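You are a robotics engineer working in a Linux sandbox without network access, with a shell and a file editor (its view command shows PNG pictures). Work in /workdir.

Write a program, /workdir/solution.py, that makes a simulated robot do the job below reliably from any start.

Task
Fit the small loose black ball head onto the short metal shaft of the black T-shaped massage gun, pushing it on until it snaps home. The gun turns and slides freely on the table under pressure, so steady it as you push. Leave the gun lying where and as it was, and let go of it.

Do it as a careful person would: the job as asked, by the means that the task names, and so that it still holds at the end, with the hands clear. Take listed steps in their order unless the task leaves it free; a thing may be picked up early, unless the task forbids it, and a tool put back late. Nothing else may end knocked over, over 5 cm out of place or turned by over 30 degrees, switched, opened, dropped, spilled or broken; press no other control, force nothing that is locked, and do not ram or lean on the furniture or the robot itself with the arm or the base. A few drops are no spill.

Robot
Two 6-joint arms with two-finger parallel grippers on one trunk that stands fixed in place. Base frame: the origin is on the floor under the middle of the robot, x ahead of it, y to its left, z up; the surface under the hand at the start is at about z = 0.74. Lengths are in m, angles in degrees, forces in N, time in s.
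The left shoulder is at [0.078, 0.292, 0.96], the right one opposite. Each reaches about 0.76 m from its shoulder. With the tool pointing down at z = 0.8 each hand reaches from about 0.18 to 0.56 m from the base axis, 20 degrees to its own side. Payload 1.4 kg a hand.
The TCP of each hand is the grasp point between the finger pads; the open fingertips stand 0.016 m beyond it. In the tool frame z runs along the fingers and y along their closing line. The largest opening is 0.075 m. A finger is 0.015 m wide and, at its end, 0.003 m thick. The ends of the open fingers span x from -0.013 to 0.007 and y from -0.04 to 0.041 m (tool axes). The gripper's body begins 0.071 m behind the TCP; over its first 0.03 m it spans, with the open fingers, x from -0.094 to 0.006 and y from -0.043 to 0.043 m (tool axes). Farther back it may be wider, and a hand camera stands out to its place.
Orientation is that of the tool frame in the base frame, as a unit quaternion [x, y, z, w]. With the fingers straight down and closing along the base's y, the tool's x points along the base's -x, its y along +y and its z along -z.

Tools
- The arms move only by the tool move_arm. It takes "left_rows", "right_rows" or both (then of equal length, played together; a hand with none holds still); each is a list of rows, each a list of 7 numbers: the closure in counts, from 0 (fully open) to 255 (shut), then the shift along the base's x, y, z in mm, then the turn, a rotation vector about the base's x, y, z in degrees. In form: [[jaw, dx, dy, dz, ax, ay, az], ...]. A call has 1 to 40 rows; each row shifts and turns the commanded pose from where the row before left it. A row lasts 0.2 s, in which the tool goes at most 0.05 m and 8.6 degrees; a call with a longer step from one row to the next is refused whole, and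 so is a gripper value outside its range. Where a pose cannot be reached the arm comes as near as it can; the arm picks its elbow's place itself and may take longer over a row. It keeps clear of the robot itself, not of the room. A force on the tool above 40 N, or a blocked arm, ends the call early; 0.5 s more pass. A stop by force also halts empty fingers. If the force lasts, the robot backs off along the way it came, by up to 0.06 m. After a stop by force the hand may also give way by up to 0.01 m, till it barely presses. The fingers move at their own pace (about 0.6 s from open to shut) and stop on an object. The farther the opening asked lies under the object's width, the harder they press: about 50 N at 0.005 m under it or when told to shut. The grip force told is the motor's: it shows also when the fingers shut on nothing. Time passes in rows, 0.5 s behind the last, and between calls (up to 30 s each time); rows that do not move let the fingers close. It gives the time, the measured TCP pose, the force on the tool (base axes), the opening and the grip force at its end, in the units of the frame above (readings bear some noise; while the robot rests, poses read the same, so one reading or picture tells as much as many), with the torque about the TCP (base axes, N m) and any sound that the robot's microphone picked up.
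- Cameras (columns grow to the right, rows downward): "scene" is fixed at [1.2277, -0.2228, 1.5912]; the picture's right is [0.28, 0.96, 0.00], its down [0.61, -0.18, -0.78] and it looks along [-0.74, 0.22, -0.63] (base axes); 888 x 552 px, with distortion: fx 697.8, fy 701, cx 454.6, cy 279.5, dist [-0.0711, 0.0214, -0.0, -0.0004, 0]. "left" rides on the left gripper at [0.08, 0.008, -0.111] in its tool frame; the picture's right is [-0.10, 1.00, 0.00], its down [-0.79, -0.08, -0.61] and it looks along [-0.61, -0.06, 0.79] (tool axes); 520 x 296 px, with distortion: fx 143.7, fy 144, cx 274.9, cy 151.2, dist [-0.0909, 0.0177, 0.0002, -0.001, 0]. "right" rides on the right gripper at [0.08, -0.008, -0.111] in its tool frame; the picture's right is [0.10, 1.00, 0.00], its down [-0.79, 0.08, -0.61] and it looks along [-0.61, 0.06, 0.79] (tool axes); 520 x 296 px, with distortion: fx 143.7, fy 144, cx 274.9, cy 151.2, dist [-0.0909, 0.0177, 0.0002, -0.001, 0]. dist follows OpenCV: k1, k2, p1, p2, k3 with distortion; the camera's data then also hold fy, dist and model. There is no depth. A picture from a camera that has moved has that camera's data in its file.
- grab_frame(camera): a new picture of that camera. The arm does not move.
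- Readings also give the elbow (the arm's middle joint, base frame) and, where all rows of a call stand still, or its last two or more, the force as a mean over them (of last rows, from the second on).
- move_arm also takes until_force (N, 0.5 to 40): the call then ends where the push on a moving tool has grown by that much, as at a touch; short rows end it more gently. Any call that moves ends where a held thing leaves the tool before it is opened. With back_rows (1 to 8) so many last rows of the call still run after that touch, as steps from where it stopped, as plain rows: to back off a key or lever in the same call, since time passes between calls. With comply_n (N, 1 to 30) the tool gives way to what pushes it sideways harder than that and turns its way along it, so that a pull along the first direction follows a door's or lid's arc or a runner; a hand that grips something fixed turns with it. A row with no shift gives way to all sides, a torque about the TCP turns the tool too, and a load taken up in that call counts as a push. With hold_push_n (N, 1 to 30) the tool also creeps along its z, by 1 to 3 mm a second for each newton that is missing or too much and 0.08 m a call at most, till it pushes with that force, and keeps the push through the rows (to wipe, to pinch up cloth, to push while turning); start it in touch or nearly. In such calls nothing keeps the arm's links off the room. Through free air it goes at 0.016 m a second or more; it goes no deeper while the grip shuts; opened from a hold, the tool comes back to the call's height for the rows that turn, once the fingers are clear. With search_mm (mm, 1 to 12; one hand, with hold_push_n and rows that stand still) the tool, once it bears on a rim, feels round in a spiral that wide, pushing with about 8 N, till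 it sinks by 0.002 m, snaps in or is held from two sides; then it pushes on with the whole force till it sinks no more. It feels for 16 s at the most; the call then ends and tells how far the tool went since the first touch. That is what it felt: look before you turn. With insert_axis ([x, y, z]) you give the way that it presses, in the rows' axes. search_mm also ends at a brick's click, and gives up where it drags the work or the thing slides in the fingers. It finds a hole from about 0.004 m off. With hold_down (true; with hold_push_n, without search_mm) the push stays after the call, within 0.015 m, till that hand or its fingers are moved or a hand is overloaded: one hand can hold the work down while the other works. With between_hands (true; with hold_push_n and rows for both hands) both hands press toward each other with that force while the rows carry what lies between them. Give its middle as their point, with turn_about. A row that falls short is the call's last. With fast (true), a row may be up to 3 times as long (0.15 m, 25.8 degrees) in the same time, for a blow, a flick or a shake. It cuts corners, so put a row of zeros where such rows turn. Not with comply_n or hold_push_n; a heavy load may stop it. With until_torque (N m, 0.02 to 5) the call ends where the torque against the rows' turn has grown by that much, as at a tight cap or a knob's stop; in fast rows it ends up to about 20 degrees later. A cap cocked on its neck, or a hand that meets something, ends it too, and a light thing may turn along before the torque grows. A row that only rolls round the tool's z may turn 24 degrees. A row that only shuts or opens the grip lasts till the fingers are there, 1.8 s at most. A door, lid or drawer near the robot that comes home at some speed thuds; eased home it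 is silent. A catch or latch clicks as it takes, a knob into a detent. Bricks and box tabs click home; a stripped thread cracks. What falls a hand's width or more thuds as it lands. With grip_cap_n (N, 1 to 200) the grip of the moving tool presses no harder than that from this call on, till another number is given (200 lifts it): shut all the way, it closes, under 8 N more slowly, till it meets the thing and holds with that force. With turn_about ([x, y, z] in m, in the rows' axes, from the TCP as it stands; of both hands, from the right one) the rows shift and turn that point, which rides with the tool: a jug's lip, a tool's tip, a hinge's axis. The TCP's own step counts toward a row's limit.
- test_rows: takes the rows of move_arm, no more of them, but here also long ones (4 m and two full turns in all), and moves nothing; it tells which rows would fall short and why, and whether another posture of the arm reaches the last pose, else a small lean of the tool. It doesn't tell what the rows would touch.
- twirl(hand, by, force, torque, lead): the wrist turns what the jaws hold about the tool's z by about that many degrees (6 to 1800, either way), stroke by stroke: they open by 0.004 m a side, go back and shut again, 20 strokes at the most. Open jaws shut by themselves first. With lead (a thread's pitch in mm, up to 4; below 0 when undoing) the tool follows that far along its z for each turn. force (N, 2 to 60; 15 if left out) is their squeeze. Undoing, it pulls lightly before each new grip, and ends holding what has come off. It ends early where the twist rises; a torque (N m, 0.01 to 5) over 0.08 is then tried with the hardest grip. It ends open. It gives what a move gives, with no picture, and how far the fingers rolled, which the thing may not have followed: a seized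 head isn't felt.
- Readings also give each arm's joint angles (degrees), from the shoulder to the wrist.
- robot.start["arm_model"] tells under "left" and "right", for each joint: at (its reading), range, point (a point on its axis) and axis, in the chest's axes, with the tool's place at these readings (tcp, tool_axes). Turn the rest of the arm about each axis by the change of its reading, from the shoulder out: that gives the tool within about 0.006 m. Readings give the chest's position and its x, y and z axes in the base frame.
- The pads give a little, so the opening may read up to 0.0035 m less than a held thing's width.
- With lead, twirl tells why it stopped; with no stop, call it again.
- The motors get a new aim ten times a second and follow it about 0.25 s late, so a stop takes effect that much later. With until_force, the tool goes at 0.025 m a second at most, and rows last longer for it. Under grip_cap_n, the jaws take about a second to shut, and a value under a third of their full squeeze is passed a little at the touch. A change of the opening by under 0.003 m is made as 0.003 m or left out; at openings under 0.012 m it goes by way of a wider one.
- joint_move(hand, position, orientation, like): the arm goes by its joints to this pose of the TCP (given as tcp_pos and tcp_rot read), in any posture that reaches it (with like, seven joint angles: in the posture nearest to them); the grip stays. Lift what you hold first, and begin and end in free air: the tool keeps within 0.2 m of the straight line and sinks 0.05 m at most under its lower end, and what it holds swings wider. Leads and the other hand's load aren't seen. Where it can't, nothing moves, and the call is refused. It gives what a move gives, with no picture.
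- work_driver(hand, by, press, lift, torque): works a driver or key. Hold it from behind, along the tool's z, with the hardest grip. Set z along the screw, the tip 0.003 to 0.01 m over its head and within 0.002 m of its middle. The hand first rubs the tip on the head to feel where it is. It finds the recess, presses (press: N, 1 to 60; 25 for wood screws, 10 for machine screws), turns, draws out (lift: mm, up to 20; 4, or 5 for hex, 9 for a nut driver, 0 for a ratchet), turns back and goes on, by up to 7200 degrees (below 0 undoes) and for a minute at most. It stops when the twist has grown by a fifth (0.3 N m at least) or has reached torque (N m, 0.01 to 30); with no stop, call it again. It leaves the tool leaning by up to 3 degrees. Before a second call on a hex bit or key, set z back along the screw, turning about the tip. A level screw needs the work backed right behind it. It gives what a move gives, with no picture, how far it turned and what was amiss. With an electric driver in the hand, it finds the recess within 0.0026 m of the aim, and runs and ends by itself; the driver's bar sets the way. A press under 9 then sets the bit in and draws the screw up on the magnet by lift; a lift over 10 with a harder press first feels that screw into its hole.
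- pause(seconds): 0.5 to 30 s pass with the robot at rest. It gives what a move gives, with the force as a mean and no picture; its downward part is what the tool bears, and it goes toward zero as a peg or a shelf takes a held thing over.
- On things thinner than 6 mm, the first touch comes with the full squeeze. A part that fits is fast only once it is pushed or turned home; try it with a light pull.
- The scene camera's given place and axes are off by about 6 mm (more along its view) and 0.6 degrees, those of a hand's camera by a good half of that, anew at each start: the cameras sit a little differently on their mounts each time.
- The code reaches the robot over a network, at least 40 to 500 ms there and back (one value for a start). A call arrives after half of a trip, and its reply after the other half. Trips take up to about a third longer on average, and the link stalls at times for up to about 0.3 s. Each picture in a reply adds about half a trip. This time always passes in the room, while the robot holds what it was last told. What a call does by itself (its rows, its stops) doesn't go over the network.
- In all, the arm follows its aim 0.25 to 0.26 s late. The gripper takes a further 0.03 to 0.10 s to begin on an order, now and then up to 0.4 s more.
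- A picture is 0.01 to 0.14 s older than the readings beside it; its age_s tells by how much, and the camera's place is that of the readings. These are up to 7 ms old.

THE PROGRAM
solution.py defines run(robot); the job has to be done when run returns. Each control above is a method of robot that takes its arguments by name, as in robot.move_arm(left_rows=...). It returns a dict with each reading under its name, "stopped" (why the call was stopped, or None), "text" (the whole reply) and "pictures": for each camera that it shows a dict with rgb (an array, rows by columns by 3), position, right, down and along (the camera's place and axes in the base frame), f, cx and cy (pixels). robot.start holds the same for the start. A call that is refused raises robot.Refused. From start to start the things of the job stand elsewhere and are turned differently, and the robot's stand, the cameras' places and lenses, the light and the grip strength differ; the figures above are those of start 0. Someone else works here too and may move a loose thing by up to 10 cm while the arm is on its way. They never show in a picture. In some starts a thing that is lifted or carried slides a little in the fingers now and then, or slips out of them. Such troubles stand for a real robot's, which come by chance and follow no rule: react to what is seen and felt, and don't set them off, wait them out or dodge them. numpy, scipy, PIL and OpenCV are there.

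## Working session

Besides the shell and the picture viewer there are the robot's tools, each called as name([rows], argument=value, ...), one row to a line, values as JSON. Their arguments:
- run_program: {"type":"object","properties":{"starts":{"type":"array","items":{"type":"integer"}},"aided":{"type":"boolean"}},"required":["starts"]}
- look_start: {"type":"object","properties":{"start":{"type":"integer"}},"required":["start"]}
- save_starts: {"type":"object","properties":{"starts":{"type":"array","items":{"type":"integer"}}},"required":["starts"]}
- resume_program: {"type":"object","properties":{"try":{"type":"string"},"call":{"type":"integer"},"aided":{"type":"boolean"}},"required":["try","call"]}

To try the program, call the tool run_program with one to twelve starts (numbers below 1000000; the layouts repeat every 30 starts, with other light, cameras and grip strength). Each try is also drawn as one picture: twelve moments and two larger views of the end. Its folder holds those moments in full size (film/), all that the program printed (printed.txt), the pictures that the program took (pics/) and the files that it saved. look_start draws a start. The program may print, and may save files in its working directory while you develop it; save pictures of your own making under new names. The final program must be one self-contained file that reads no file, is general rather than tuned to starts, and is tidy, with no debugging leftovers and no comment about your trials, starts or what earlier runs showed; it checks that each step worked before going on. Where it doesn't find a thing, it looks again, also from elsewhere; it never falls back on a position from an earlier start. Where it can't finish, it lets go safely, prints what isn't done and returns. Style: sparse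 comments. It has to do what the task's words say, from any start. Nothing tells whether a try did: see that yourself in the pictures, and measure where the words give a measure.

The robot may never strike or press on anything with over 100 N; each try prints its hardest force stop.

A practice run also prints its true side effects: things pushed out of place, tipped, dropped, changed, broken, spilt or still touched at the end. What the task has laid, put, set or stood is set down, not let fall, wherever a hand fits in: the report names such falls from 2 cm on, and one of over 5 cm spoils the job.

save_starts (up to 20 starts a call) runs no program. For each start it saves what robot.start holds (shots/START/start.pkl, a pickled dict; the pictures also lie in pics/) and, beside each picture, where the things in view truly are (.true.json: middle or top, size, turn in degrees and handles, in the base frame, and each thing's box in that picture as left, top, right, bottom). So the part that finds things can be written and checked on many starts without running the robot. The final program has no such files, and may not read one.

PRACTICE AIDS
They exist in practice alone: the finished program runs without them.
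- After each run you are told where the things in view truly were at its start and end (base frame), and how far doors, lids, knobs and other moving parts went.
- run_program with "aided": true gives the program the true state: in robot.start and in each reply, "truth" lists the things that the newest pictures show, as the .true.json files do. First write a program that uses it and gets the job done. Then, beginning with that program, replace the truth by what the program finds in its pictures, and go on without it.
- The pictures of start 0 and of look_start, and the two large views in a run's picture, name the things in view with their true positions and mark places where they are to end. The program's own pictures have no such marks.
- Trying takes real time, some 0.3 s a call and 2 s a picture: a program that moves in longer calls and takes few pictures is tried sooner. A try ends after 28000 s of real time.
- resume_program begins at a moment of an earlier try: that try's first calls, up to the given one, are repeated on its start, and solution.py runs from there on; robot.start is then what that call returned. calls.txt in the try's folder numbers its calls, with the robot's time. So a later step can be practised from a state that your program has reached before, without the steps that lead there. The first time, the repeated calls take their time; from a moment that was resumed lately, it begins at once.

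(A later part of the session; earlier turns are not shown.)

```bash
cd /workdir; python - <<'E'
import numpy as np
R={324:((.464,.203,-7),(.463,.203,-8),(.544,.239,.761)),
325:((.348,.03,143),(.296,-.056,144),(.208,-.049,.761)),
326:((.496,.076,10),(.498,.078,10),(.562,.137,.761)),
327:((.591,.172,-85),(.589,.169,-85),(.642,.099,.761)),
328:((.49,.068,-77),(.419,.036,-80),(.478,-.029,.761)),
329:((.508,.127,-18),(.51,.128,-18),(.595,.149,.761)),
177:((.591,.172,-85),(.592,.175,-85),(.646,.105,.761)),
178:((.49,.068,-77),(.489,.067,-77),(.552,.005,.761)),
179:((.508,.127,-18),(.509,.127,-18),(.594,.149,.761)),
180:((.517,.164,27),(.517,.161,25),(.564,.235,.761)),
181:((.363,.012,-71),(.363,.012,-71),(.432,-.043,.761)),
182:((.345,.221,11),(.345,.219,11),(.409,.279,.761))}
for k,(a,b,c) in R.items():
    t=np.radians(b[2]); d=np.array(c[:2])-b[:2]
    print(k,'ball in gun frame',np.round(1000*np.array([d@[np.cos(t),np.sin(t)],d@[-np.sin(t),np.cos(t)]]),1),'gun moved mm',round(1000*np.hypot(a[0]-b[0],a[1]-b[1]),1),'deg',b[2]-a[2])
E
for d in runs/090_*; do echo $d printed=$(wc -c < $d/printed.txt) snaps=$(grep -c -i snap $d/calls.txt); done; head -30 runs/090_start325/calls.txt | cut -c1-200
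```

```text
324 ball in gun frame [75.2 46.9] gun moved mm 1.0 deg -1
325 ball in gun frame [75.3 46.1] gun moved mm 100.5 deg 1
326 ball in gun frame [73.3 47. ] gun moved mm 2.8 deg 0
327 ball in gun frame [74.4 46.7] gun moved mm 3.6 deg 0
328 ball in gun frame [74.3 46.8] gun moved mm 77.9 deg -3
329 ball in gun frame [74.4 46.2] gun moved mm 2.2 deg 0
177 ball in gun frame [74.4 47.7] gun moved mm 3.2 deg 0
178 ball in gun frame [74.6 47.4] gun moved mm 1.4 deg 0
179 ball in gun frame [74.  47.2] gun moved mm 1.0 deg 0
180 ball in gun frame [73.9 47.2] gun moved mm 3.0 deg -2
181 ball in gun frame [74.5 47.3] gun moved mm 0.0 deg 0
182 ball in gun frame [74.3 46.7] gun moved mm 2.0 deg 0
runs/090_start177 printed=0 snaps=0
runs/090_start178 printed=0 snaps=0
runs/090_start179 printed=0 snaps=0
runs/090_start180 printed=0 snaps=0
runs/090_start181 printed=0 snaps=0
runs/090_start182 printed=0 snaps=0
runs/090_start324 printed=0 snaps=0
runs/090_start325 printed=0 snaps=0
runs/090_start326 printed=0 snaps=0
runs/090_start327 printed=0 snaps=0
runs/090_start328 printed=0 snaps=0
runs/090_start329 printed=0 snaps=0
1 9.3 s move_arm
2 11.9 s move_arm
3 12.1 s grab_frame
4 12.6 s grab_frame
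5 13.2 s grab_frame
6 14.4 s grab_frame
7 15.2 s grab_frame
8 21.4 s move_arm
9 21.6 s grab_frame
10 23.5 s move_arm
11 23.6 s grab_frame
12 25.7 s move_arm
13 25.9 s grab_frame
14 27.8 s move_arm
15 28.0 s grab_frame
16 29.3 s move_arm
17 30.8 s move_arm
18 32.3 s move_arm
19 32.4 s grab_frame
20 33.8 s move_arm
21 34.0 s grab_frame
22 35.8 s move_arm
23 37.6 s move_arm
24 37.7 s grab_frame
25 38.1 s grab_frame
26 46.8 s move_arm
27 50.3 s move_arm
28 50.5 s grab_frame
29 52.0 s move_arm
30 52.1 s grab_frame
```

View /workdir/runs/090_start325/film.png

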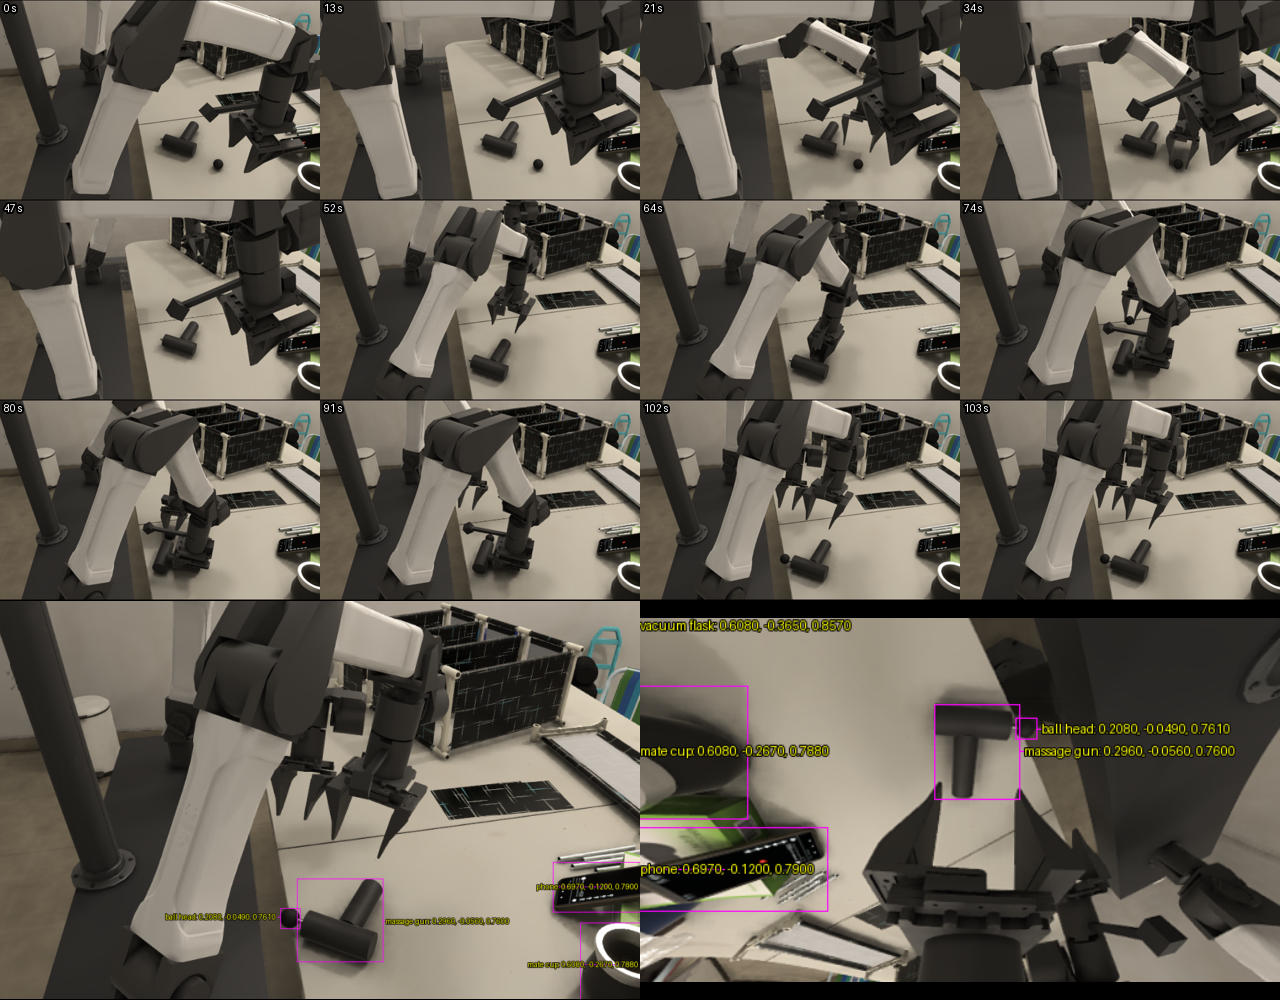

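View /workdir/runs/090_start328/film.png

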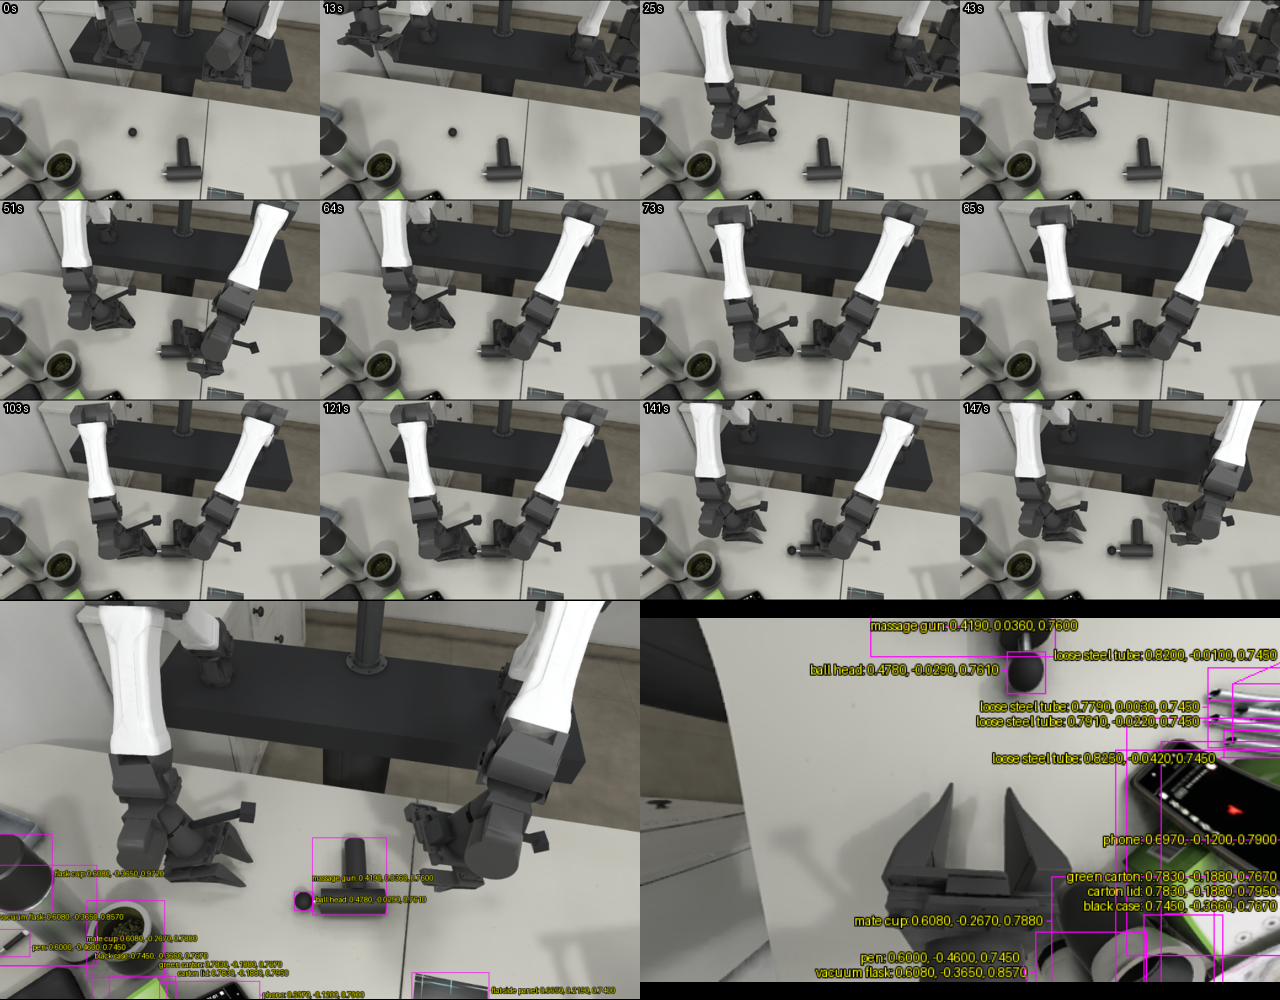

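run_program(starts=[183,184,185,186,187,188,339,340,341,342,343,344], aided=false)

```text
start 183: the program ran to its end; ended at 96 s after 61 calls; force stops 0; side effects: none; picture: runs/091_start183/film.png
truly, at the start (base frame, m): massage gun middle [0.487, 0.027, 0.76], turned -95.0 degrees; ball head middle [0.42, -0.11, 0.755], turned -90.0 degrees; flask cup middle [0.608, -0.365, 0.972], turned -70.0 degrees; mate cup middle [0.608, -0.267, 0.788], turned -90.0 degrees; vacuum flask middle [0.608, -0.365, 0.857], turned -70.0 degrees; phone middle [0.697, -0.12, 0.79], turned -130.0 degrees
truly, at the end (base frame, m): massage gun middle [0.487, 0.027, 0.76], turned -95.0 degrees; ball head middle [0.527, -0.051, 0.761], turned -95.0 degrees; flat side panel middle [0.665, 0.219, 0.74], its own corners [[0.559, 0.277, 0.74], [0.557, 0.165, 0.74], [0.772, 0.161, 0.74], [0.774, 0.273, 0.74]], 100% lying open; phone middle [0.697, -0.12, 0.79], turned -130.0 degrees; mate cup middle [0.608, -0.267, 0.788], turned -90.0 degrees; flat side panel middle [0.726, 0.211, 0.741], its own corners [[0.622, 0.273, 0.741], [0.615, 0.162, 0.741], [0.83, 0.148, 0.74], [0.837, 0.26, 0.74]], 100% lying open; carton lid middle [0.783, -0.188, 0.795], turned to -0.0 degrees (shut 0.0, open 170.0); loose steel tube middle [0.779, 0.003, 0.745], turned -90.0 degrees; vacuum flask middle [0.608, -0.365, 0.857], turned -70.0 degrees; loose steel tube middle [0.791, -0.022, 0.745], turned -92.0 degrees; green carton middle [0.783, -0.188, 0.767], turned -130.0 degrees; flask cup middle [0.608, -0.365, 0.972], turned -70.0 degrees; loose steel tube middle [0.825, -0.042, 0.745], turned -92.0 degrees; loose steel tube middle [0.82, -0.01, 0.745], turned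 -92.0 degrees; black case middle [0.745, -0.366, 0.767], turned -130.0 degrees; instruction leaflet middle [0.846, -0.286, 0.794], its own corners [[0.881, -0.159, 0.804], [0.728, -0.344, 0.806], [0.813, -0.413, 0.8], [0.963, -0.228, 0.779]], 100% lying open
truly, parts that move: carton lid turns from 0 (shut) to 170 (open) degrees: -0 at the start, -0 to -0 on the way, -0 at the end

start 184: the program ran to its end; ended at 89 s after 78 calls; force stops 0; side effects: none; picture: runs/091_start184/film.png
truly, at the start (base frame, m): massage gun middle [0.385, 0.173, 0.76], turned -149.0 degrees; ball head middle [0.37, -0.06, 0.755], turned -90.0 degrees; mate cup middle [0.558, -0.217, 0.788], turned -90.0 degrees; flat side panel middle [0.615, 0.269, 0.74], its own corners [[0.509, 0.327, 0.74], [0.507, 0.215, 0.74], [0.722, 0.211, 0.74], [0.724, 0.323, 0.74]], 100% lying open; flask cup middle [0.558, -0.315, 0.972], turned -70.0 degrees; inner tier steel tube middle [0.567, 0.552, 0.951], turned -164.0 degrees; panel sleeve middle [0.566, 0.556, 0.951], turned -164.0 degrees; vacuum flask middle [0.558, -0.315, 0.857], turned -70.0 degrees; phone middle [0.647, -0.07, 0.79], turned -130.0 degrees; inner tier side panel middle [0.566, 0.556, 0.85], its own corners [[0.55, 0.61, 0.758], [0.582, 0.502, 0.758], [0.582, 0.502, 0.942], [0.55, 0.61, 0.942]], 5% lying open; flat side panel middle [0.676, 0.261, 0.741], its own corners [[0.572, 0.323, 0.741], [0.565, 0.212, 0.741], [0.78, 0.198, 0.74], [0.787, 0.31, 0.74]], 100% lying open
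truly, at the end (base frame, m): massage gun middle [0.387, 0.171, 0.76], turned -149.0 degrees; ball head middle [0.348, 0.093, 0.761], turned -41.0 degrees; flat side panel middle [0.615, 0.269, 0.74], its own corners [[0.509, 0.327, 0.74], [0.507, 0.215, 0.74], [0.722, 0.211, 0.74], [0.724, 0.323, 0.74]], 100% lying open; flat side panel middle [0.676, 0.261, 0.741], its own corners [[0.572, 0.323, 0.741], [0.565, 0.212, 0.741], [0.78, 0.198, 0.74], [0.787, 0.31, 0.74]], 100% lying open; mate cup middle [0.558, -0.217, 0.788], turned -90.0 degrees; phone middle [0.647, -0.07, 0.79], turned -130.0 degrees; inner tier side panel middle [0.566, 0.556, 0.85], its own corners [[0.55, 0.61, 0.758], [0.582, 0.502, 0.758], [0.582, 0.502, 0.942], [0.55, 0.61, 0.942]], 5% lying open; loose steel tube middle [0.729, 0.053, 0.745], turned -90.0 degrees; inner tier steel tube middle [0.567, 0.552, 0.951], turned -164.0 degrees; inner tier steel tube middle [0.567, 0.552, 0.748], turned -164.0 degrees; panel sleeve middle [0.566, 0.556, 0.951], turned -164.0 degrees; panel sleeve middle [0.566, 0.556, 0.748], turned -164.0 degrees; vacuum flask middle [0.558, -0.315, 0.857], turned -70.0 degrees; flask cup middle [0.558, -0.315, 0.972], turned -70.0 degrees; loose steel tube middle [0.741, 0.028, 0.745], turned -92.0 degrees; loose steel tube middle [0.77, 0.04, 0.745], turned -92.0 degrees
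truly, parts that move: carton lid turns from 0 (shut) to 170 (open) degrees: -0 at the start, -0 to -0 on the way, -0 at the end

start 185: the program ran to its end; ended at 109 s after 68 calls; force stops 0; side effects: none; picture: runs/091_start185/film.png
truly, at the start (base frame, m): massage gun middle [0.403, 0.117, 0.76], turned 59.0 degrees; ball head middle [0.42, -0.11, 0.755], turned -90.0 degrees; mate cup middle [0.608, -0.267, 0.788], turned -90.0 degrees; flat side panel middle [0.665, 0.219, 0.74], its own corners [[0.558, 0.277, 0.74], [0.557, 0.165, 0.74], [0.771, 0.161, 0.74], [0.773, 0.273, 0.74]], 100% lying open; phone middle [0.697, -0.12, 0.79], turned -130.0 degrees; flask cup middle [0.608, -0.365, 0.972], turned -70.0 degrees; vacuum flask middle [0.608, -0.365, 0.857], turned -70.0 degrees; inner tier steel tube middle [0.617, 0.502, 0.951], turned -164.0 degrees; panel sleeve middle [0.616, 0.506, 0.951], turned -164.0 degrees; flat side panel middle [0.726, 0.211, 0.741], its own corners [[0.622, 0.273, 0.741], [0.615, 0.162, 0.741], [0.83, 0.149, 0.74], [0.837, 0.26, 0.74]], 100% lying open; inner tier side panel middle [0.616, 0.506, 0.85], its own corners [[0.6, 0.56, 0.758], [0.632, 0.452, 0.758], [0.632, 0.452, 0.942], [0.6, 0.56, 0.942]], 5% lying open
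truly, at the end (base frame, m): massage gun middle [0.403, 0.117, 0.76], turned 59.0 degrees; ball head middle [0.4, 0.205, 0.761], turned -96.0 degrees; inner tier steel tube middle [0.617, 0.502, 0.748], turned -164.0 degrees; inner tier side panel middle [0.616, 0.506, 0.85], its own corners [[0.6, 0.56, 0.758], [0.632, 0.452, 0.758], [0.632, 0.452, 0.942], [0.6, 0.56, 0.942]], 5% lying open; panel sleeve middle [0.616, 0.506, 0.748], turned -164.0 degrees; flat side panel middle [0.665, 0.219, 0.74], its own corners [[0.558, 0.277, 0.74], [0.557, 0.165, 0.74], [0.771, 0.161, 0.74], [0.773, 0.273, 0.74]], 100% lying open; inner tier steel tube middle [0.617, 0.502, 0.951], turned -164.0 degrees; panel sleeve middle [0.616, 0.506, 0.951], turned -164.0 degrees; flat side panel middle [0.726, 0.211, 0.741], its own corners [[0.622, 0.273, 0.741], [0.615, 0.162, 0.741], [0.83, 0.149, 0.74], [0.837, 0.26, 0.74]], 100% lying open; middle tier side panel middle [0.568, 0.671, 0.85], its own corners [[0.552, 0.725, 0.758], [0.584, 0.617, 0.758], [0.584, 0.617, 0.942], [0.552, 0.725, 0.942]], 6% lying open; panel sleeve middle [0.568, 0.671, 0.748], turned -164.0 degrees; phone middle [0.697, -0.12, 0.79], turned -130.0 degrees; mate cup middle [0.608, -0.267, 0.788], turned -90.0 degrees
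truly, parts that move: carton lid turns from 0 (shut) to 170 (open) degrees: -0 at the start, -0 to -0 on the way, -0 at the end

start 186: the program ran to its end; ended at 117 s after 110 calls; force stops 0; side effects: none; picture: runs/091_start186/film.png
truly, at the start (base frame, m): massage gun middle [0.405, 0.123, 0.76], turned -107.0 degrees; ball head middle [0.47, -0.06, 0.755], turned -90.0 degrees; flat side panel middle [0.715, 0.269, 0.74], its own corners [[0.609, 0.327, 0.74], [0.607, 0.215, 0.74], [0.822, 0.211, 0.74], [0.824, 0.323, 0.74]], 100% lying open
truly, at the end (base frame, m): massage gun middle [0.403, 0.122, 0.76], turned -107.0 degrees; ball head middle [0.427, 0.037, 0.761], turned -83.0 degrees; mate cup middle [0.658, -0.217, 0.788], turned -90.0 degrees; flat side panel middle [0.715, 0.269, 0.74], its own corners [[0.609, 0.327, 0.74], [0.607, 0.215, 0.74], [0.822, 0.211, 0.74], [0.824, 0.323, 0.74]], 100% lying open; phone middle [0.747, -0.07, 0.79], turned -130.0 degrees; flat side panel middle [0.776, 0.261, 0.741], its own corners [[0.672, 0.323, 0.741], [0.665, 0.212, 0.741], [0.88, 0.198, 0.74], [0.887, 0.31, 0.74]], 100% lying open; vacuum flask middle [0.658, -0.315, 0.857], turned -70.0 degrees; flask cup middle [0.658, -0.315, 0.972], turned -70.0 degrees; carton lid middle [0.833, -0.138, 0.795], turned to -0.0 degrees (shut 0.0, open 170.0); loose steel tube middle [0.829, 0.053, 0.745], turned -90.0 degrees; green carton middle [0.833, -0.138, 0.767], turned -130.0 degrees; loose steel tube middle [0.841, 0.028, 0.745], turned -92.0 degrees; pen middle [0.65, -0.41, 0.745], turned -30.0 degrees; loose steel tube middle [0.875, 0.008, 0.745], turned -92.0 degrees; loose steel tube middle [0.87, 0.04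, 0.745], turned -92.0 degrees; black case middle [0.795, -0.316, 0.767], turned -130.0 degrees
truly, parts that move: carton lid turns from 0 (shut) to 170 (open) degrees: -0 at the start, -0 to -0 on the way, -0 at the end

start 187: the program ran to its end; ended at 156 s after 112 calls; force stops 0; side effects: none; picture: runs/091_start187/film.png
truly, at the start (base frame, m): massage gun middle [0.358, 0.146, 0.76], turned 167.0 degrees; ball head middle [0.42, -0.06, 0.755], turned -90.0 degrees; mate cup middle [0.608, -0.217, 0.788], turned -90.0 degrees; flask cup middle [0.608, -0.315, 0.972], turned -70.0 degrees; vacuum flask middle [0.608, -0.315, 0.857], turned -70.0 degrees; phone middle [0.697, -0.07, 0.79], turned -130.0 degrees
truly, at the end (base frame, m): massage gun middle [0.358, 0.147, 0.76], turned 167.0 degrees; ball head middle [0.275, 0.118, 0.761], turned -68.0 degrees; mate cup middle [0.608, -0.217, 0.788], turned -90.0 degrees; flat side panel middle [0.665, 0.269, 0.74], its own corners [[0.558, 0.327, 0.74], [0.557, 0.215, 0.74], [0.771, 0.211, 0.74], [0.773, 0.323, 0.74]], 100% lying open; vacuum flask middle [0.608, -0.315, 0.857], turned -70.0 degrees; phone middle [0.697, -0.07, 0.79], turned -130.0 degrees; flask cup middle [0.608, -0.315, 0.972], turned -70.0 degrees; flat side panel middle [0.726, 0.261, 0.741], its own corners [[0.622, 0.323, 0.741], [0.615, 0.212, 0.741], [0.83, 0.199, 0.74], [0.837, 0.31, 0.74]], 100% lying open; pen middle [0.6, -0.41, 0.745], turned -30.0 degrees; inner tier steel tube middle [0.617, 0.552, 0.951], turned -164.0 degrees; panel sleeve middle [0.616, 0.556, 0.951], turned -164.0 degrees; inner tier side panel middle [0.616, 0.556, 0.85], its own corners [[0.6, 0.61, 0.758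], [0.632, 0.502, 0.758], [0.632, 0.502, 0.942], [0.6, 0.61, 0.942]], 5% lying open; loose steel tube middle [0.779, 0.054, 0.745], turned -90.0 degrees
truly, parts that move: carton lid turns from 0 (shut) to 170 (open) degrees: -0 at the start, -0 to -0 on the way, -0 at the end

start 188: the program ran to its end; ended at 99 s after 79 calls; force stops 0; side effects: none; picture: runs/091_start188/film.png
truly, at the start (base frame, m): massage gun middle [0.57, 0.1, 0.76], turned -109.0 degrees; ball head middle [0.42, -0.06, 0.755], turned -90.0 degrees; flask cup middle [0.608, -0.315, 0.972], turned -70.0 degrees; mate cup middle [0.608, -0.217, 0.788], turned -90.0 degrees; vacuum flask middle [0.608, -0.315, 0.857], turned -70.0 degrees; phone middle [0.697, -0.07, 0.79], turned -130.0 degrees
truly, at the end (base frame, m): massage gun middle [0.571, 0.1, 0.76], turned -110.0 degrees; mate cup middle [0.608, -0.217, 0.788], turned -90.0 degrees; ball head middle [0.59, 0.014, 0.761], turned -111.0 degrees; phone middle [0.697, -0.07, 0.79], turned -130.0 degrees; vacuum flask middle [0.608, -0.315, 0.857], turned -70.0 degrees; flat side panel middle [0.665, 0.269, 0.74], its own corners [[0.559, 0.327, 0.74], [0.557, 0.215, 0.74], [0.772, 0.211, 0.74], [0.774, 0.323, 0.74]], 100% lying open; flask cup middle [0.608, -0.315, 0.972], turned -70.0 degrees; flat side panel middle [0.726, 0.261, 0.741], its own corners [[0.622, 0.323, 0.741], [0.615, 0.212, 0.741], [0.83, 0.198, 0.74], [0.837, 0.31, 0.74]], 100% lying open; carton lid middle [0.783, -0.138, 0.795], turned to -0.0 degrees (shut 0.0, open 170.0); loose steel tube middle [0.779, 0.053, 0.745], turned -90.0 degrees; green carton middle [0.783, -0.138, 0.767], turned -130.0 degrees;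 loose steel tube middle [0.791, 0.028, 0.745], turned -92.0 degrees; pen middle [0.6, -0.41, 0.745], turned -30.0 degrees; loose steel tube middle [0.82, 0.04, 0.745], turned -92.0 degrees; black case middle [0.745, -0.316, 0.767], turned -130.0 degrees; loose steel tube middle [0.825, 0.008, 0.745], turned -92.0 degrees
truly, parts that move: carton lid turns from 0 (shut) to 170 (open) degrees: -0 at the start, -0 to -0 on the way, -0 at the end

start 339: the program ran to its end; ended at 68 s after 67 calls; force stops 0; side effects: none; picture: runs/091_start339/film.png
truly, at the start (base frame, m): massage gun middle [0.475, 0.121, 0.76], turned -110.0 degrees; ball head middle [0.42, -0.06, 0.755], turned -90.0 degrees; mate cup middle [0.608, -0.217, 0.788], turned -90.0 degrees; flask cup middle [0.608, -0.315, 0.972], turned -70.0 degrees; vacuum flask middle [0.608, -0.315, 0.857], turned -70.0 degrees; flat side panel middle [0.665, 0.269, 0.74], its own corners [[0.559, 0.327, 0.74], [0.557, 0.215, 0.74], [0.772, 0.211, 0.74], [0.774, 0.323, 0.74]], 100% lying open; inner tier steel tube middle [0.617, 0.552, 0.951], turned -164.0 degrees; panel sleeve middle [0.616, 0.556, 0.951], turned -164.0 degrees; inner tier side panel middle [0.616, 0.556, 0.85], its own corners [[0.6, 0.61, 0.758], [0.632, 0.502, 0.758], [0.632, 0.502, 0.942], [0.6, 0.61, 0.942]], 5% lying open; phone middle [0.697, -0.07, 0.79], turned -130.0 degrees; flat side panel middle [0.726, 0.261, 0.741], its own corners [[0.622, 0.323, 0.741], [0.615, 0.212, 0.741], [0.83, 0.198, 0.74], [0.837, 0.31, 0.74]], 100% lying open; panel sleeve middle [0.616, 0.556, 0.748], turned -164.0 degrees; pen middle [0.6, -0.41, 0.745], turned -30.0 degrees; carton lid middle [0.783, -0.138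, 0.795], turned to -0.0 degrees (shut 0.0, open 170.0); black case middle [0.745, -0.316, 0.767], turned -130.0 degrees
truly, at the end (base frame, m): massage gun middle [0.475, 0.121, 0.76], turned -110.0 degrees; ball head middle [0.494, 0.035, 0.761], turned -85.0 degrees; mate cup middle [0.608, -0.217, 0.788], turned -90.0 degrees; phone middle [0.697, -0.07, 0.79], turned -130.0 degrees; flat side panel middle [0.665, 0.269, 0.74], its own corners [[0.559, 0.327, 0.74], [0.557, 0.215, 0.74], [0.772, 0.211, 0.74], [0.774, 0.323, 0.74]], 100% lying open; vacuum flask middle [0.608, -0.315, 0.857], turned -70.0 degrees; flat side panel middle [0.726, 0.261, 0.741], its own corners [[0.622, 0.323, 0.741], [0.615, 0.212, 0.741], [0.83, 0.198, 0.74], [0.837, 0.31, 0.74]], 100% lying open; flask cup middle [0.608, -0.315, 0.972], turned -70.0 degrees; loose steel tube middle [0.779, 0.053, 0.745], turned -90.0 degrees; carton lid middle [0.783, -0.138, 0.795], turned to -0.0 degrees (shut 0.0, open 170.0); green carton middle [0.783, -0.138, 0.767], turned -130.0 degrees; loose steel tube middle [0.791, 0.028, 0.745], turned -92.0 degrees; pen middle [0.6, -0.41, 0.745], turned -30.0 degrees; loose steel tube middle [0.82, 0.04, 0.745], turned -92.0 degrees; loose steel tube middle [0.825, 0.008, 0.745], turned -92.0 degrees; black case middle [0.745, -0.316, 0.767], turned -130.0 degrees
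truly, parts that move: carton lid turns from 0 (shut) to 170 (open) degrees: -0 at the start, -0 to -0 on the way, -0 at the end

start 340: the program ran to its end; ended at 115 s after 87 calls; force stops 0; side effects: none; picture: runs/091_start340/film.png
truly, at the start (base frame, m): massage gun middle [0.412, 0.183, 0.76], turned 13.0 degrees; ball head middle [0.37, -0.06, 0.755], turned -90.0 degrees; inner tier steel tube middle [0.567, 0.552, 0.951], turned -164.0 degrees; panel sleeve middle [0.566, 0.556, 0.951], turned -164.0 degrees; flat side panel middle [0.615, 0.269, 0.74], its own corners [[0.509, 0.327, 0.74], [0.507, 0.215, 0.74], [0.722, 0.211, 0.74], [0.724, 0.323, 0.74]], 100% lying open; inner tier side panel middle [0.566, 0.556, 0.85], its own corners [[0.55, 0.61, 0.758], [0.582, 0.502, 0.758], [0.582, 0.502, 0.942], [0.55, 0.61, 0.942]], 5% lying open; mate cup middle [0.558, -0.217, 0.788], turned -90.0 degrees; panel sleeve middle [0.566, 0.556, 0.748], turned -164.0 degrees; flat side panel middle [0.676, 0.261, 0.741], its own corners [[0.572, 0.323, 0.741], [0.565, 0.212, 0.741], [0.78, 0.198, 0.74], [0.787, 0.31, 0.74]], 100% lying open; phone middle [0.647, -0.07, 0.79], turned -130.0 degrees; flask cup middle [0.558, -0.315, 0.972], turned -70.0 degrees; vacuum flask middle [0.558, -0.315, 0.857], turned -70.0 degrees; middle tier steel tube middle [0.519, 0.717, 0.951], turned -164.0 degrees; panel sleeve middle [0.518, 0.721, 0.951], turned -164.0 degrees
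truly, at the end (base frame, m): massage gun middle [0.383, 0.266, 0.76], turned 13.0 degrees; ball head middle [0.445, 0.329, 0.761], turned -127.0 degrees; inner tier steel tube middle [0.567, 0.552, 0.951], turned -164.0 degrees; panel sleeve middle [0.566, 0.556, 0.951], turned -164.0 degrees; inner tier side panel middle [0.566, 0.556, 0.85], its own corners [[0.55, 0.61, 0.758], [0.582, 0.502, 0.758], [0.582, 0.502, 0.942], [0.55, 0.61, 0.942]], 5% lying open; flat side panel middle [0.615, 0.269, 0.74], its own corners [[0.509, 0.327, 0.74], [0.507, 0.215, 0.74], [0.722, 0.211, 0.74], [0.724, 0.323, 0.74]], 100% lying open; panel sleeve middle [0.566, 0.556, 0.748], turned -164.0 degrees; flat side panel middle [0.676, 0.261, 0.741], its own corners [[0.572, 0.323, 0.741], [0.565, 0.212, 0.741], [0.78, 0.198, 0.74], [0.787, 0.31, 0.74]], 100% lying open; middle tier side panel middle [0.518, 0.721, 0.85], its own corners [[0.502, 0.775, 0.758], [0.534, 0.667, 0.758], [0.534, 0.667, 0.942], [0.502, 0.775, 0.942]], 6% lying open; phone middle [0.647, -0.07, 0.79], turned -130.0 degrees; loose steel tube middle [0.729, 0.053, 0.745], turned -90.0 degrees; panel sleeve middle [0.518, 0.721, 0.748], turned -164.0 degrees
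truly, parts that move: carton lid turns from 0 (shut) to 170 (open) degrees: -0 at the start, -0 to -0 on the way, -0 at the end

start 341: the program ran to its end; ended at 112 s after 82 calls; force stops 0; side effects: none; picture: runs/091_start341/film.png
truly, at the start (base frame, m): massage gun middle [0.468, 0.181, 0.76], turned 66.0 degrees; ball head middle [0.42, -0.06, 0.755], turned -90.0 degrees; mate cup middle [0.608, -0.217, 0.788], turned -90.0 degrees; flask cup middle [0.608, -0.315, 0.972], turned -70.0 degrees; vacuum flask middle [0.608, -0.315, 0.857], turned -70.0 degrees; phone middle [0.697, -0.07, 0.79], turned -130.0 degrees; inner tier steel tube middle [0.617, 0.552, 0.951], turned -164.0 degrees; panel sleeve middle [0.616, 0.556, 0.951], turned -164.0 degrees
truly, at the end (base frame, m): massage gun middle [0.468, 0.181, 0.76], turned 65.0 degrees; ball head middle [0.456, 0.269, 0.761], turned -73.0 degrees; flat side panel middle [0.665, 0.269, 0.74], its own corners [[0.559, 0.327, 0.74], [0.557, 0.215, 0.74], [0.772, 0.211, 0.74], [0.774, 0.323, 0.74]], 100% lying open; inner tier side panel middle [0.616, 0.556, 0.85], its own corners [[0.6, 0.61, 0.758], [0.632, 0.502, 0.758], [0.632, 0.502, 0.942], [0.6, 0.61, 0.942]], 5% lying open; inner tier steel tube middle [0.617, 0.552, 0.748], turned -164.0 degrees; panel sleeve middle [0.616, 0.556, 0.748], turned -164.0 degrees; inner tier steel tube middle [0.617, 0.552, 0.951], turned -164.0 degrees; panel sleeve middle [0.616, 0.556, 0.951], turned -164.0 degrees; flat side panel middle [0.726, 0.261, 0.741], its own corners [[0.622, 0.323, 0.741], [0.615, 0.212, 0.741], [0.83, 0.198, 0.74], [0.837, 0.31, 0.74]], 100% lying open; phone middle [0.697, -0.07, 0.79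], turned -130.0 degrees; middle tier side panel middle [0.568, 0.721, 0.85], its own corners [[0.552, 0.775, 0.758], [0.584, 0.667, 0.758], [0.584, 0.667, 0.942], [0.552, 0.775, 0.942]], 6% lying open; loose steel tube middle [0.779, 0.053, 0.745], turned -90.0 degrees; middle tier steel tube middle [0.569, 0.717, 0.748], turned -164.0 degrees; panel sleeve middle [0.568, 0.721, 0.748], turned -164.0 degrees; panel sleeve middle [0.568, 0.721, 0.951], turned -164.0 degrees; mate cup middle [0.608, -0.217, 0.788], turned -90.0 degrees
truly, parts that move: carton lid turns from 0 (shut) to 170 (open) degrees: -0 at the start, -0 to -0 on the way, -0 at the end

start 342: the program ran to its end; ended at 67 s after 64 calls; force stops 0; side effects: none; picture: runs/091_start342/film.png
truly, at the start (base frame, m): massage gun middle [0.391, 0.183, 0.76], turned 178.0 degrees; ball head middle [0.42, -0.06, 0.755], turned -90.0 degrees; mate cup middle [0.608, -0.217, 0.788], turned -90.0 degrees; flask cup middle [0.608, -0.315, 0.972], turned -70.0 degrees; vacuum flask middle [0.608, -0.315, 0.857], turned -70.0 degrees; phone middle [0.697, -0.07, 0.79], turned -130.0 degrees; inner tier steel tube middle [0.617, 0.552, 0.951], turned -164.0 degrees; panel sleeve middle [0.616, 0.556, 0.951], turned -164.0 degrees
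truly, at the end (base frame, m): massage gun middle [0.392, 0.184, 0.76], turned 176.0 degrees; ball head middle [0.315, 0.142, 0.761], turned -58.0 degrees; flat side panel middle [0.665, 0.269, 0.74], its own corners [[0.558, 0.327, 0.74], [0.557, 0.215, 0.74], [0.771, 0.211, 0.74], [0.773, 0.323, 0.74]], 100% lying open; flat side panel middle [0.726, 0.261, 0.741], its own corners [[0.622, 0.323, 0.741], [0.615, 0.212, 0.741], [0.83, 0.199, 0.74], [0.837, 0.31, 0.74]], 100% lying open; mate cup middle [0.608, -0.217, 0.788], turned -90.0 degrees; phone middle [0.697, -0.07, 0.79], turned -130.0 degrees; inner tier steel tube middle [0.617, 0.552, 0.951], turned -164.0 degrees; panel sleeve middle [0.616, 0.556, 0.951], turned -164.0 degrees; inner tier side panel middle [0.616, 0.556, 0.85], its own corners [[0.6, 0.61, 0.758], [0.632, 0.502, 0.758], [0.632, 0.502, 0.942], [0.6, 0.61, 0.942]], 5% lying open; loose steel tube middle [0.779, 0.054, 0.745], turned -90.0 degrees; panel sleeve middle [0.616, 0.556, 0.748], turned -164.0 degrees
truly, parts that move: carton lid turns from 0 (shut) to 170 (open) degrees: -0 at the start, -0 to -0 on the way, -0 at the end

start 343: the program ran to its end; ended at 121 s after 127 calls; force stops 0; side effects: none; picture: runs/091_start343/film.png
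truly, at the start (base frame, m): massage gun middle [0.343, 0.124, 0.76], turned -116.0 degrees; ball head middle [0.37, -0.11, 0.755], turned -90.0 degrees; flat side panel middle [0.615, 0.219, 0.74], its own corners [[0.509, 0.277, 0.74], [0.507, 0.165, 0.74], [0.722, 0.161, 0.74], [0.724, 0.273, 0.74]], 100% lying open; mate cup middle [0.558, -0.267, 0.788], turned -90.0 degrees; phone middle [0.647, -0.12, 0.79], turned -130.0 degrees; flask cup middle [0.558, -0.365, 0.972], turned -70.0 degrees; flat side panel middle [0.676, 0.211, 0.741], its own corners [[0.572, 0.273, 0.741], [0.565, 0.162, 0.741], [0.78, 0.148, 0.74], [0.787, 0.26, 0.74]], 100% lying open; vacuum flask middle [0.558, -0.365, 0.857], turned -70.0 degrees; inner tier steel tube middle [0.567, 0.502, 0.951], turned -164.0 degrees; panel sleeve middle [0.566, 0.506, 0.951], turned -164.0 degrees; inner tier side panel middle [0.566, 0.506, 0.85], its own corners [[0.55, 0.56, 0.758], [0.582, 0.452, 0.758], [0.582, 0.452, 0.942], [0.55, 0.56, 0.942]], 5% lying open; inner tier steel tube middle [0.567, 0.502, 0.748], turned -164.0 degrees; panel sleeve middle [0.566, 0.506, 0.748], turned -164.0 degrees; carton lid middle [0.733, -0.188, 0.795], turned to -0.0 degrees (shut 0.0, open 170.0)
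truly, at the end (base frame, m): massage gun middle [0.344, 0.125, 0.76], turned -116.0 degrees; ball head middle [0.354, 0.037, 0.761], turned -86.0 degrees; phone middle [0.647, -0.12, 0.79], turned -130.0 degrees; flat side panel middle [0.615, 0.219, 0.74], its own corners [[0.509, 0.277, 0.74], [0.507, 0.165, 0.74], [0.722, 0.161, 0.74], [0.724, 0.273, 0.74]], 100% lying open; mate cup middle [0.558, -0.267, 0.788], turned -90.0 degrees; flat side panel middle [0.676, 0.211, 0.741], its own corners [[0.572, 0.273, 0.741], [0.565, 0.162, 0.741], [0.78, 0.148, 0.74], [0.787, 0.26, 0.74]], 100% lying open; loose steel tube middle [0.729, 0.003, 0.745], turned -90.0 degrees; loose steel tube middle [0.741, -0.022, 0.745], turned -92.0 degrees; inner tier side panel middle [0.566, 0.506, 0.85], its own corners [[0.55, 0.56, 0.758], [0.582, 0.452, 0.758], [0.582, 0.452, 0.942], [0.55, 0.56, 0.942]], 5% lying open; loose steel tube middle [0.77, -0.01, 0.745], turned -92.0 degrees; carton lid middle [0.733, -0.188, 0.795], turned to -0.0 degrees (shut 0.0, open 170.0); vacuum flask middle [0.558, -0.365, 0.857], turned -70.0 degrees; loose steel tube middle [0.775, -0.042, 0.745], turned -92.0 degrees; green carton middle [0.733, -0.188, 0.767], turned -130.0 degrees; inner tier steel tube middle [0.567, 0.502, 0.748], turned -164.0 degrees; panel sleeve middle [0.566, 0.506, 0.748], turned -164.0 degrees
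truly, parts that move: carton lid turns from 0 (shut) to 170 (open) degrees: -0 at the start, -0 to -0 on the way, -0 at the end

start 344: the program ran to its end; ended at 90 s after 73 calls; force stops 0; side effects: none; picture: runs/091_start344/film.png
truly, at the start (base frame, m): massage gun middle [0.369, 0.115, 0.76], turned -62.0 degrees; ball head middle [0.42, -0.06, 0.755], turned -90.0 degrees; flat side panel middle [0.665, 0.269, 0.74], its own corners [[0.559, 0.327, 0.74], [0.557, 0.215, 0.74], [0.772, 0.211, 0.74], [0.774, 0.323, 0.74]], 100% lying open; mate cup middle [0.608, -0.217, 0.788], turned -90.0 degrees; flat side panel middle [0.726, 0.261, 0.741], its own corners [[0.622, 0.323, 0.741], [0.615, 0.212, 0.741], [0.83, 0.198, 0.74], [0.837, 0.31, 0.74]], 100% lying open; flask cup middle [0.608, -0.315, 0.972], turned -70.0 degrees; vacuum flask middle [0.608, -0.315, 0.857], turned -70.0 degrees; inner tier steel tube middle [0.617, 0.552, 0.951], turned -164.0 degrees
truly, at the end (base frame, m): massage gun middle [0.324, 0.147, 0.76], turned -61.0 degrees; ball head middle [0.401, 0.104, 0.761], turned -67.0 degrees; phone middle [0.697, -0.07, 0.79], turned -130.0 degrees; mate cup middle [0.608, -0.217, 0.788], turned -90.0 degrees; flat side panel middle [0.665, 0.269, 0.74], its own corners [[0.559, 0.327, 0.74], [0.557, 0.215, 0.74], [0.772, 0.211, 0.74], [0.774, 0.323, 0.74]], 100% lying open; loose steel tube middle [0.779, 0.053, 0.745], turned -90.0 degrees; loose steel tube middle [0.791, 0.028, 0.745], turned -92.0 degrees; flat side panel middle [0.726, 0.261, 0.741], its own corners [[0.622, 0.323, 0.741], [0.615, 0.212, 0.741], [0.83, 0.198, 0.74], [0.837, 0.31, 0.74]], 100% lying open; carton lid middle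 [0.783, -0.138, 0.795], turned to -0.0 degrees (shut 0.0, open 170.0); loose steel tube middle [0.82, 0.04, 0.745], turned -92.0 degrees; green carton middle [0.783, -0.138, 0.767], turned -130.0 degrees; loose steel tube middle [0.825, 0.008, 0.745], turned -92.0 degrees; vacuum flask middle [0.608, -0.315, 0.857], turned -70.0 degrees; flask cup middle [0.608, -0.315, 0.972], turned -70.0 degrees; inner tier side panel middle [0.616, 0.556, 0.85], its own corners [[0.6, 0.61, 0.758], [0.632, 0.502, 0.758], [0.632, 0.502, 0.942], [0.6, 0.61, 0.942]], 5% lying open; inner tier steel tube middle [0.617, 0.552, 0.951], turned -164.0 degrees
truly, parts that move: carton lid turns from 0 (shut) to 170 (open) degrees: -0 at the start, -0 to -0 on the way, -0 at the end
```

```bash
cd /workdir; cat > /tmp/chk.py <<'E'
import numpy as np,sys
def chk(R):
  for k,(a,b,c) in R.items():
    t=np.radians(b[2]); d=np.array(c[:2])-b[:2]
    print(k,'ball in gun frame',np.round(1000*np.array([d@[np.cos(t),np.sin(t)],d@[-np.sin(t),np.cos(t)]]),1),'gun moved mm',round(1000*np.hypot(a[0]-b[0],a[1]-b[1]),1),'deg',b[2]-a[2])
E
PYTHONPATH=/tmp python - <<'E'
from chk import chk
chk({183:((.487,.027,-95),(.487,.027,-95),(.527,-.051)),
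184:((.385,.173,-149),(.387,.171,-149),(.348,.093)),
185:((.403,.117,59),(.403,.117,59),(.4,.205)),
186:((.405,.123,-107),(.403,.122,-107),(.427,.037)),
187:((.358,.146,167),(.358,.147,167),(.275,.118)),
188:((.57,.1,-109),(.571,.1,-110),(.59,.014)),
339:((.475,.121,-110),(.475,.121,-110),(.494,.035)),
340:((.412,.183,13),(.383,.266,13),(.445,.329)),
341:((.468,.181,66),(.468,.181,65),(.456,.269)),
342:((.391,.183,178),(.392,.184,176),(.315,.142)),
343:((.343,.124,-116),(.344,.125,-116),(.354,.037)),
344:((.369,.115,-62),(.324,.147,-61),(.401,.104))})
E
for d in runs/091_*; do echo $d printed=$(wc -c < $d/printed.txt); done; ls runs/091_start340/film runs/091_start344/film
```

```text
183 ball in gun frame [74.2 46.6] gun moved mm 0.0 deg 0
184 ball in gun frame [73.6 46.8] gun moved mm 2.8 deg 0
185 ball in gun frame [73.9 47.9] gun moved mm 0.0 deg 0
186 ball in gun frame [74.3 47.8] gun moved mm 2.2 deg 0
187 ball in gun frame [74.3 46.9] gun moved mm 1.0 deg 0
188 ball in gun frame [74.3 47.3] gun moved mm 1.0 deg -1
339 ball in gun frame [74.3 47.3] gun moved mm 0.0 deg 0
340 ball in gun frame [74.6 47.4] gun moved mm 87.9 deg 0
341 ball in gun frame [74.7 48.1] gun moved mm 0.0 deg -1
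342 ball in gun frame [73.9 47.3] gun moved mm 1.4 deg -2
343 ball in gun frame [74.7 47.6] gun moved mm 1.4 deg 0
344 ball in gun frame [74.9 46.5] gun moved mm 55.2 deg 1
runs/091_start183 printed=0
runs/091_start184 printed=0
runs/091_start185 printed=0
runs/091_start186 printed=0
runs/091_start187 printed=0
runs/091_start188 printed=0
runs/091_start339 printed=0
runs/091_start340 printed=0
runs/091_start341 printed=0
runs/091_start342 printed=0
runs/091_start343 printed=0
runs/091_start344 printed=0
runs/091_start340/film:
00_0s.png
01_12s.png
02_17s.png
03_34s.png
04_47s.png
05_62s.png
06_68s.png
07_77s.png
08_88s.png
09_103s.png
10_108s.png
11_115s.png

runs/091_start344/film:
00_0s.png
01_11s.png
02_12s.png
03_24s.png
04_36s.png
05_44s.png
06_55s.png
07_62s.png
08_68s.png
09_79s.png
10_88s.png
11_90s.png
```

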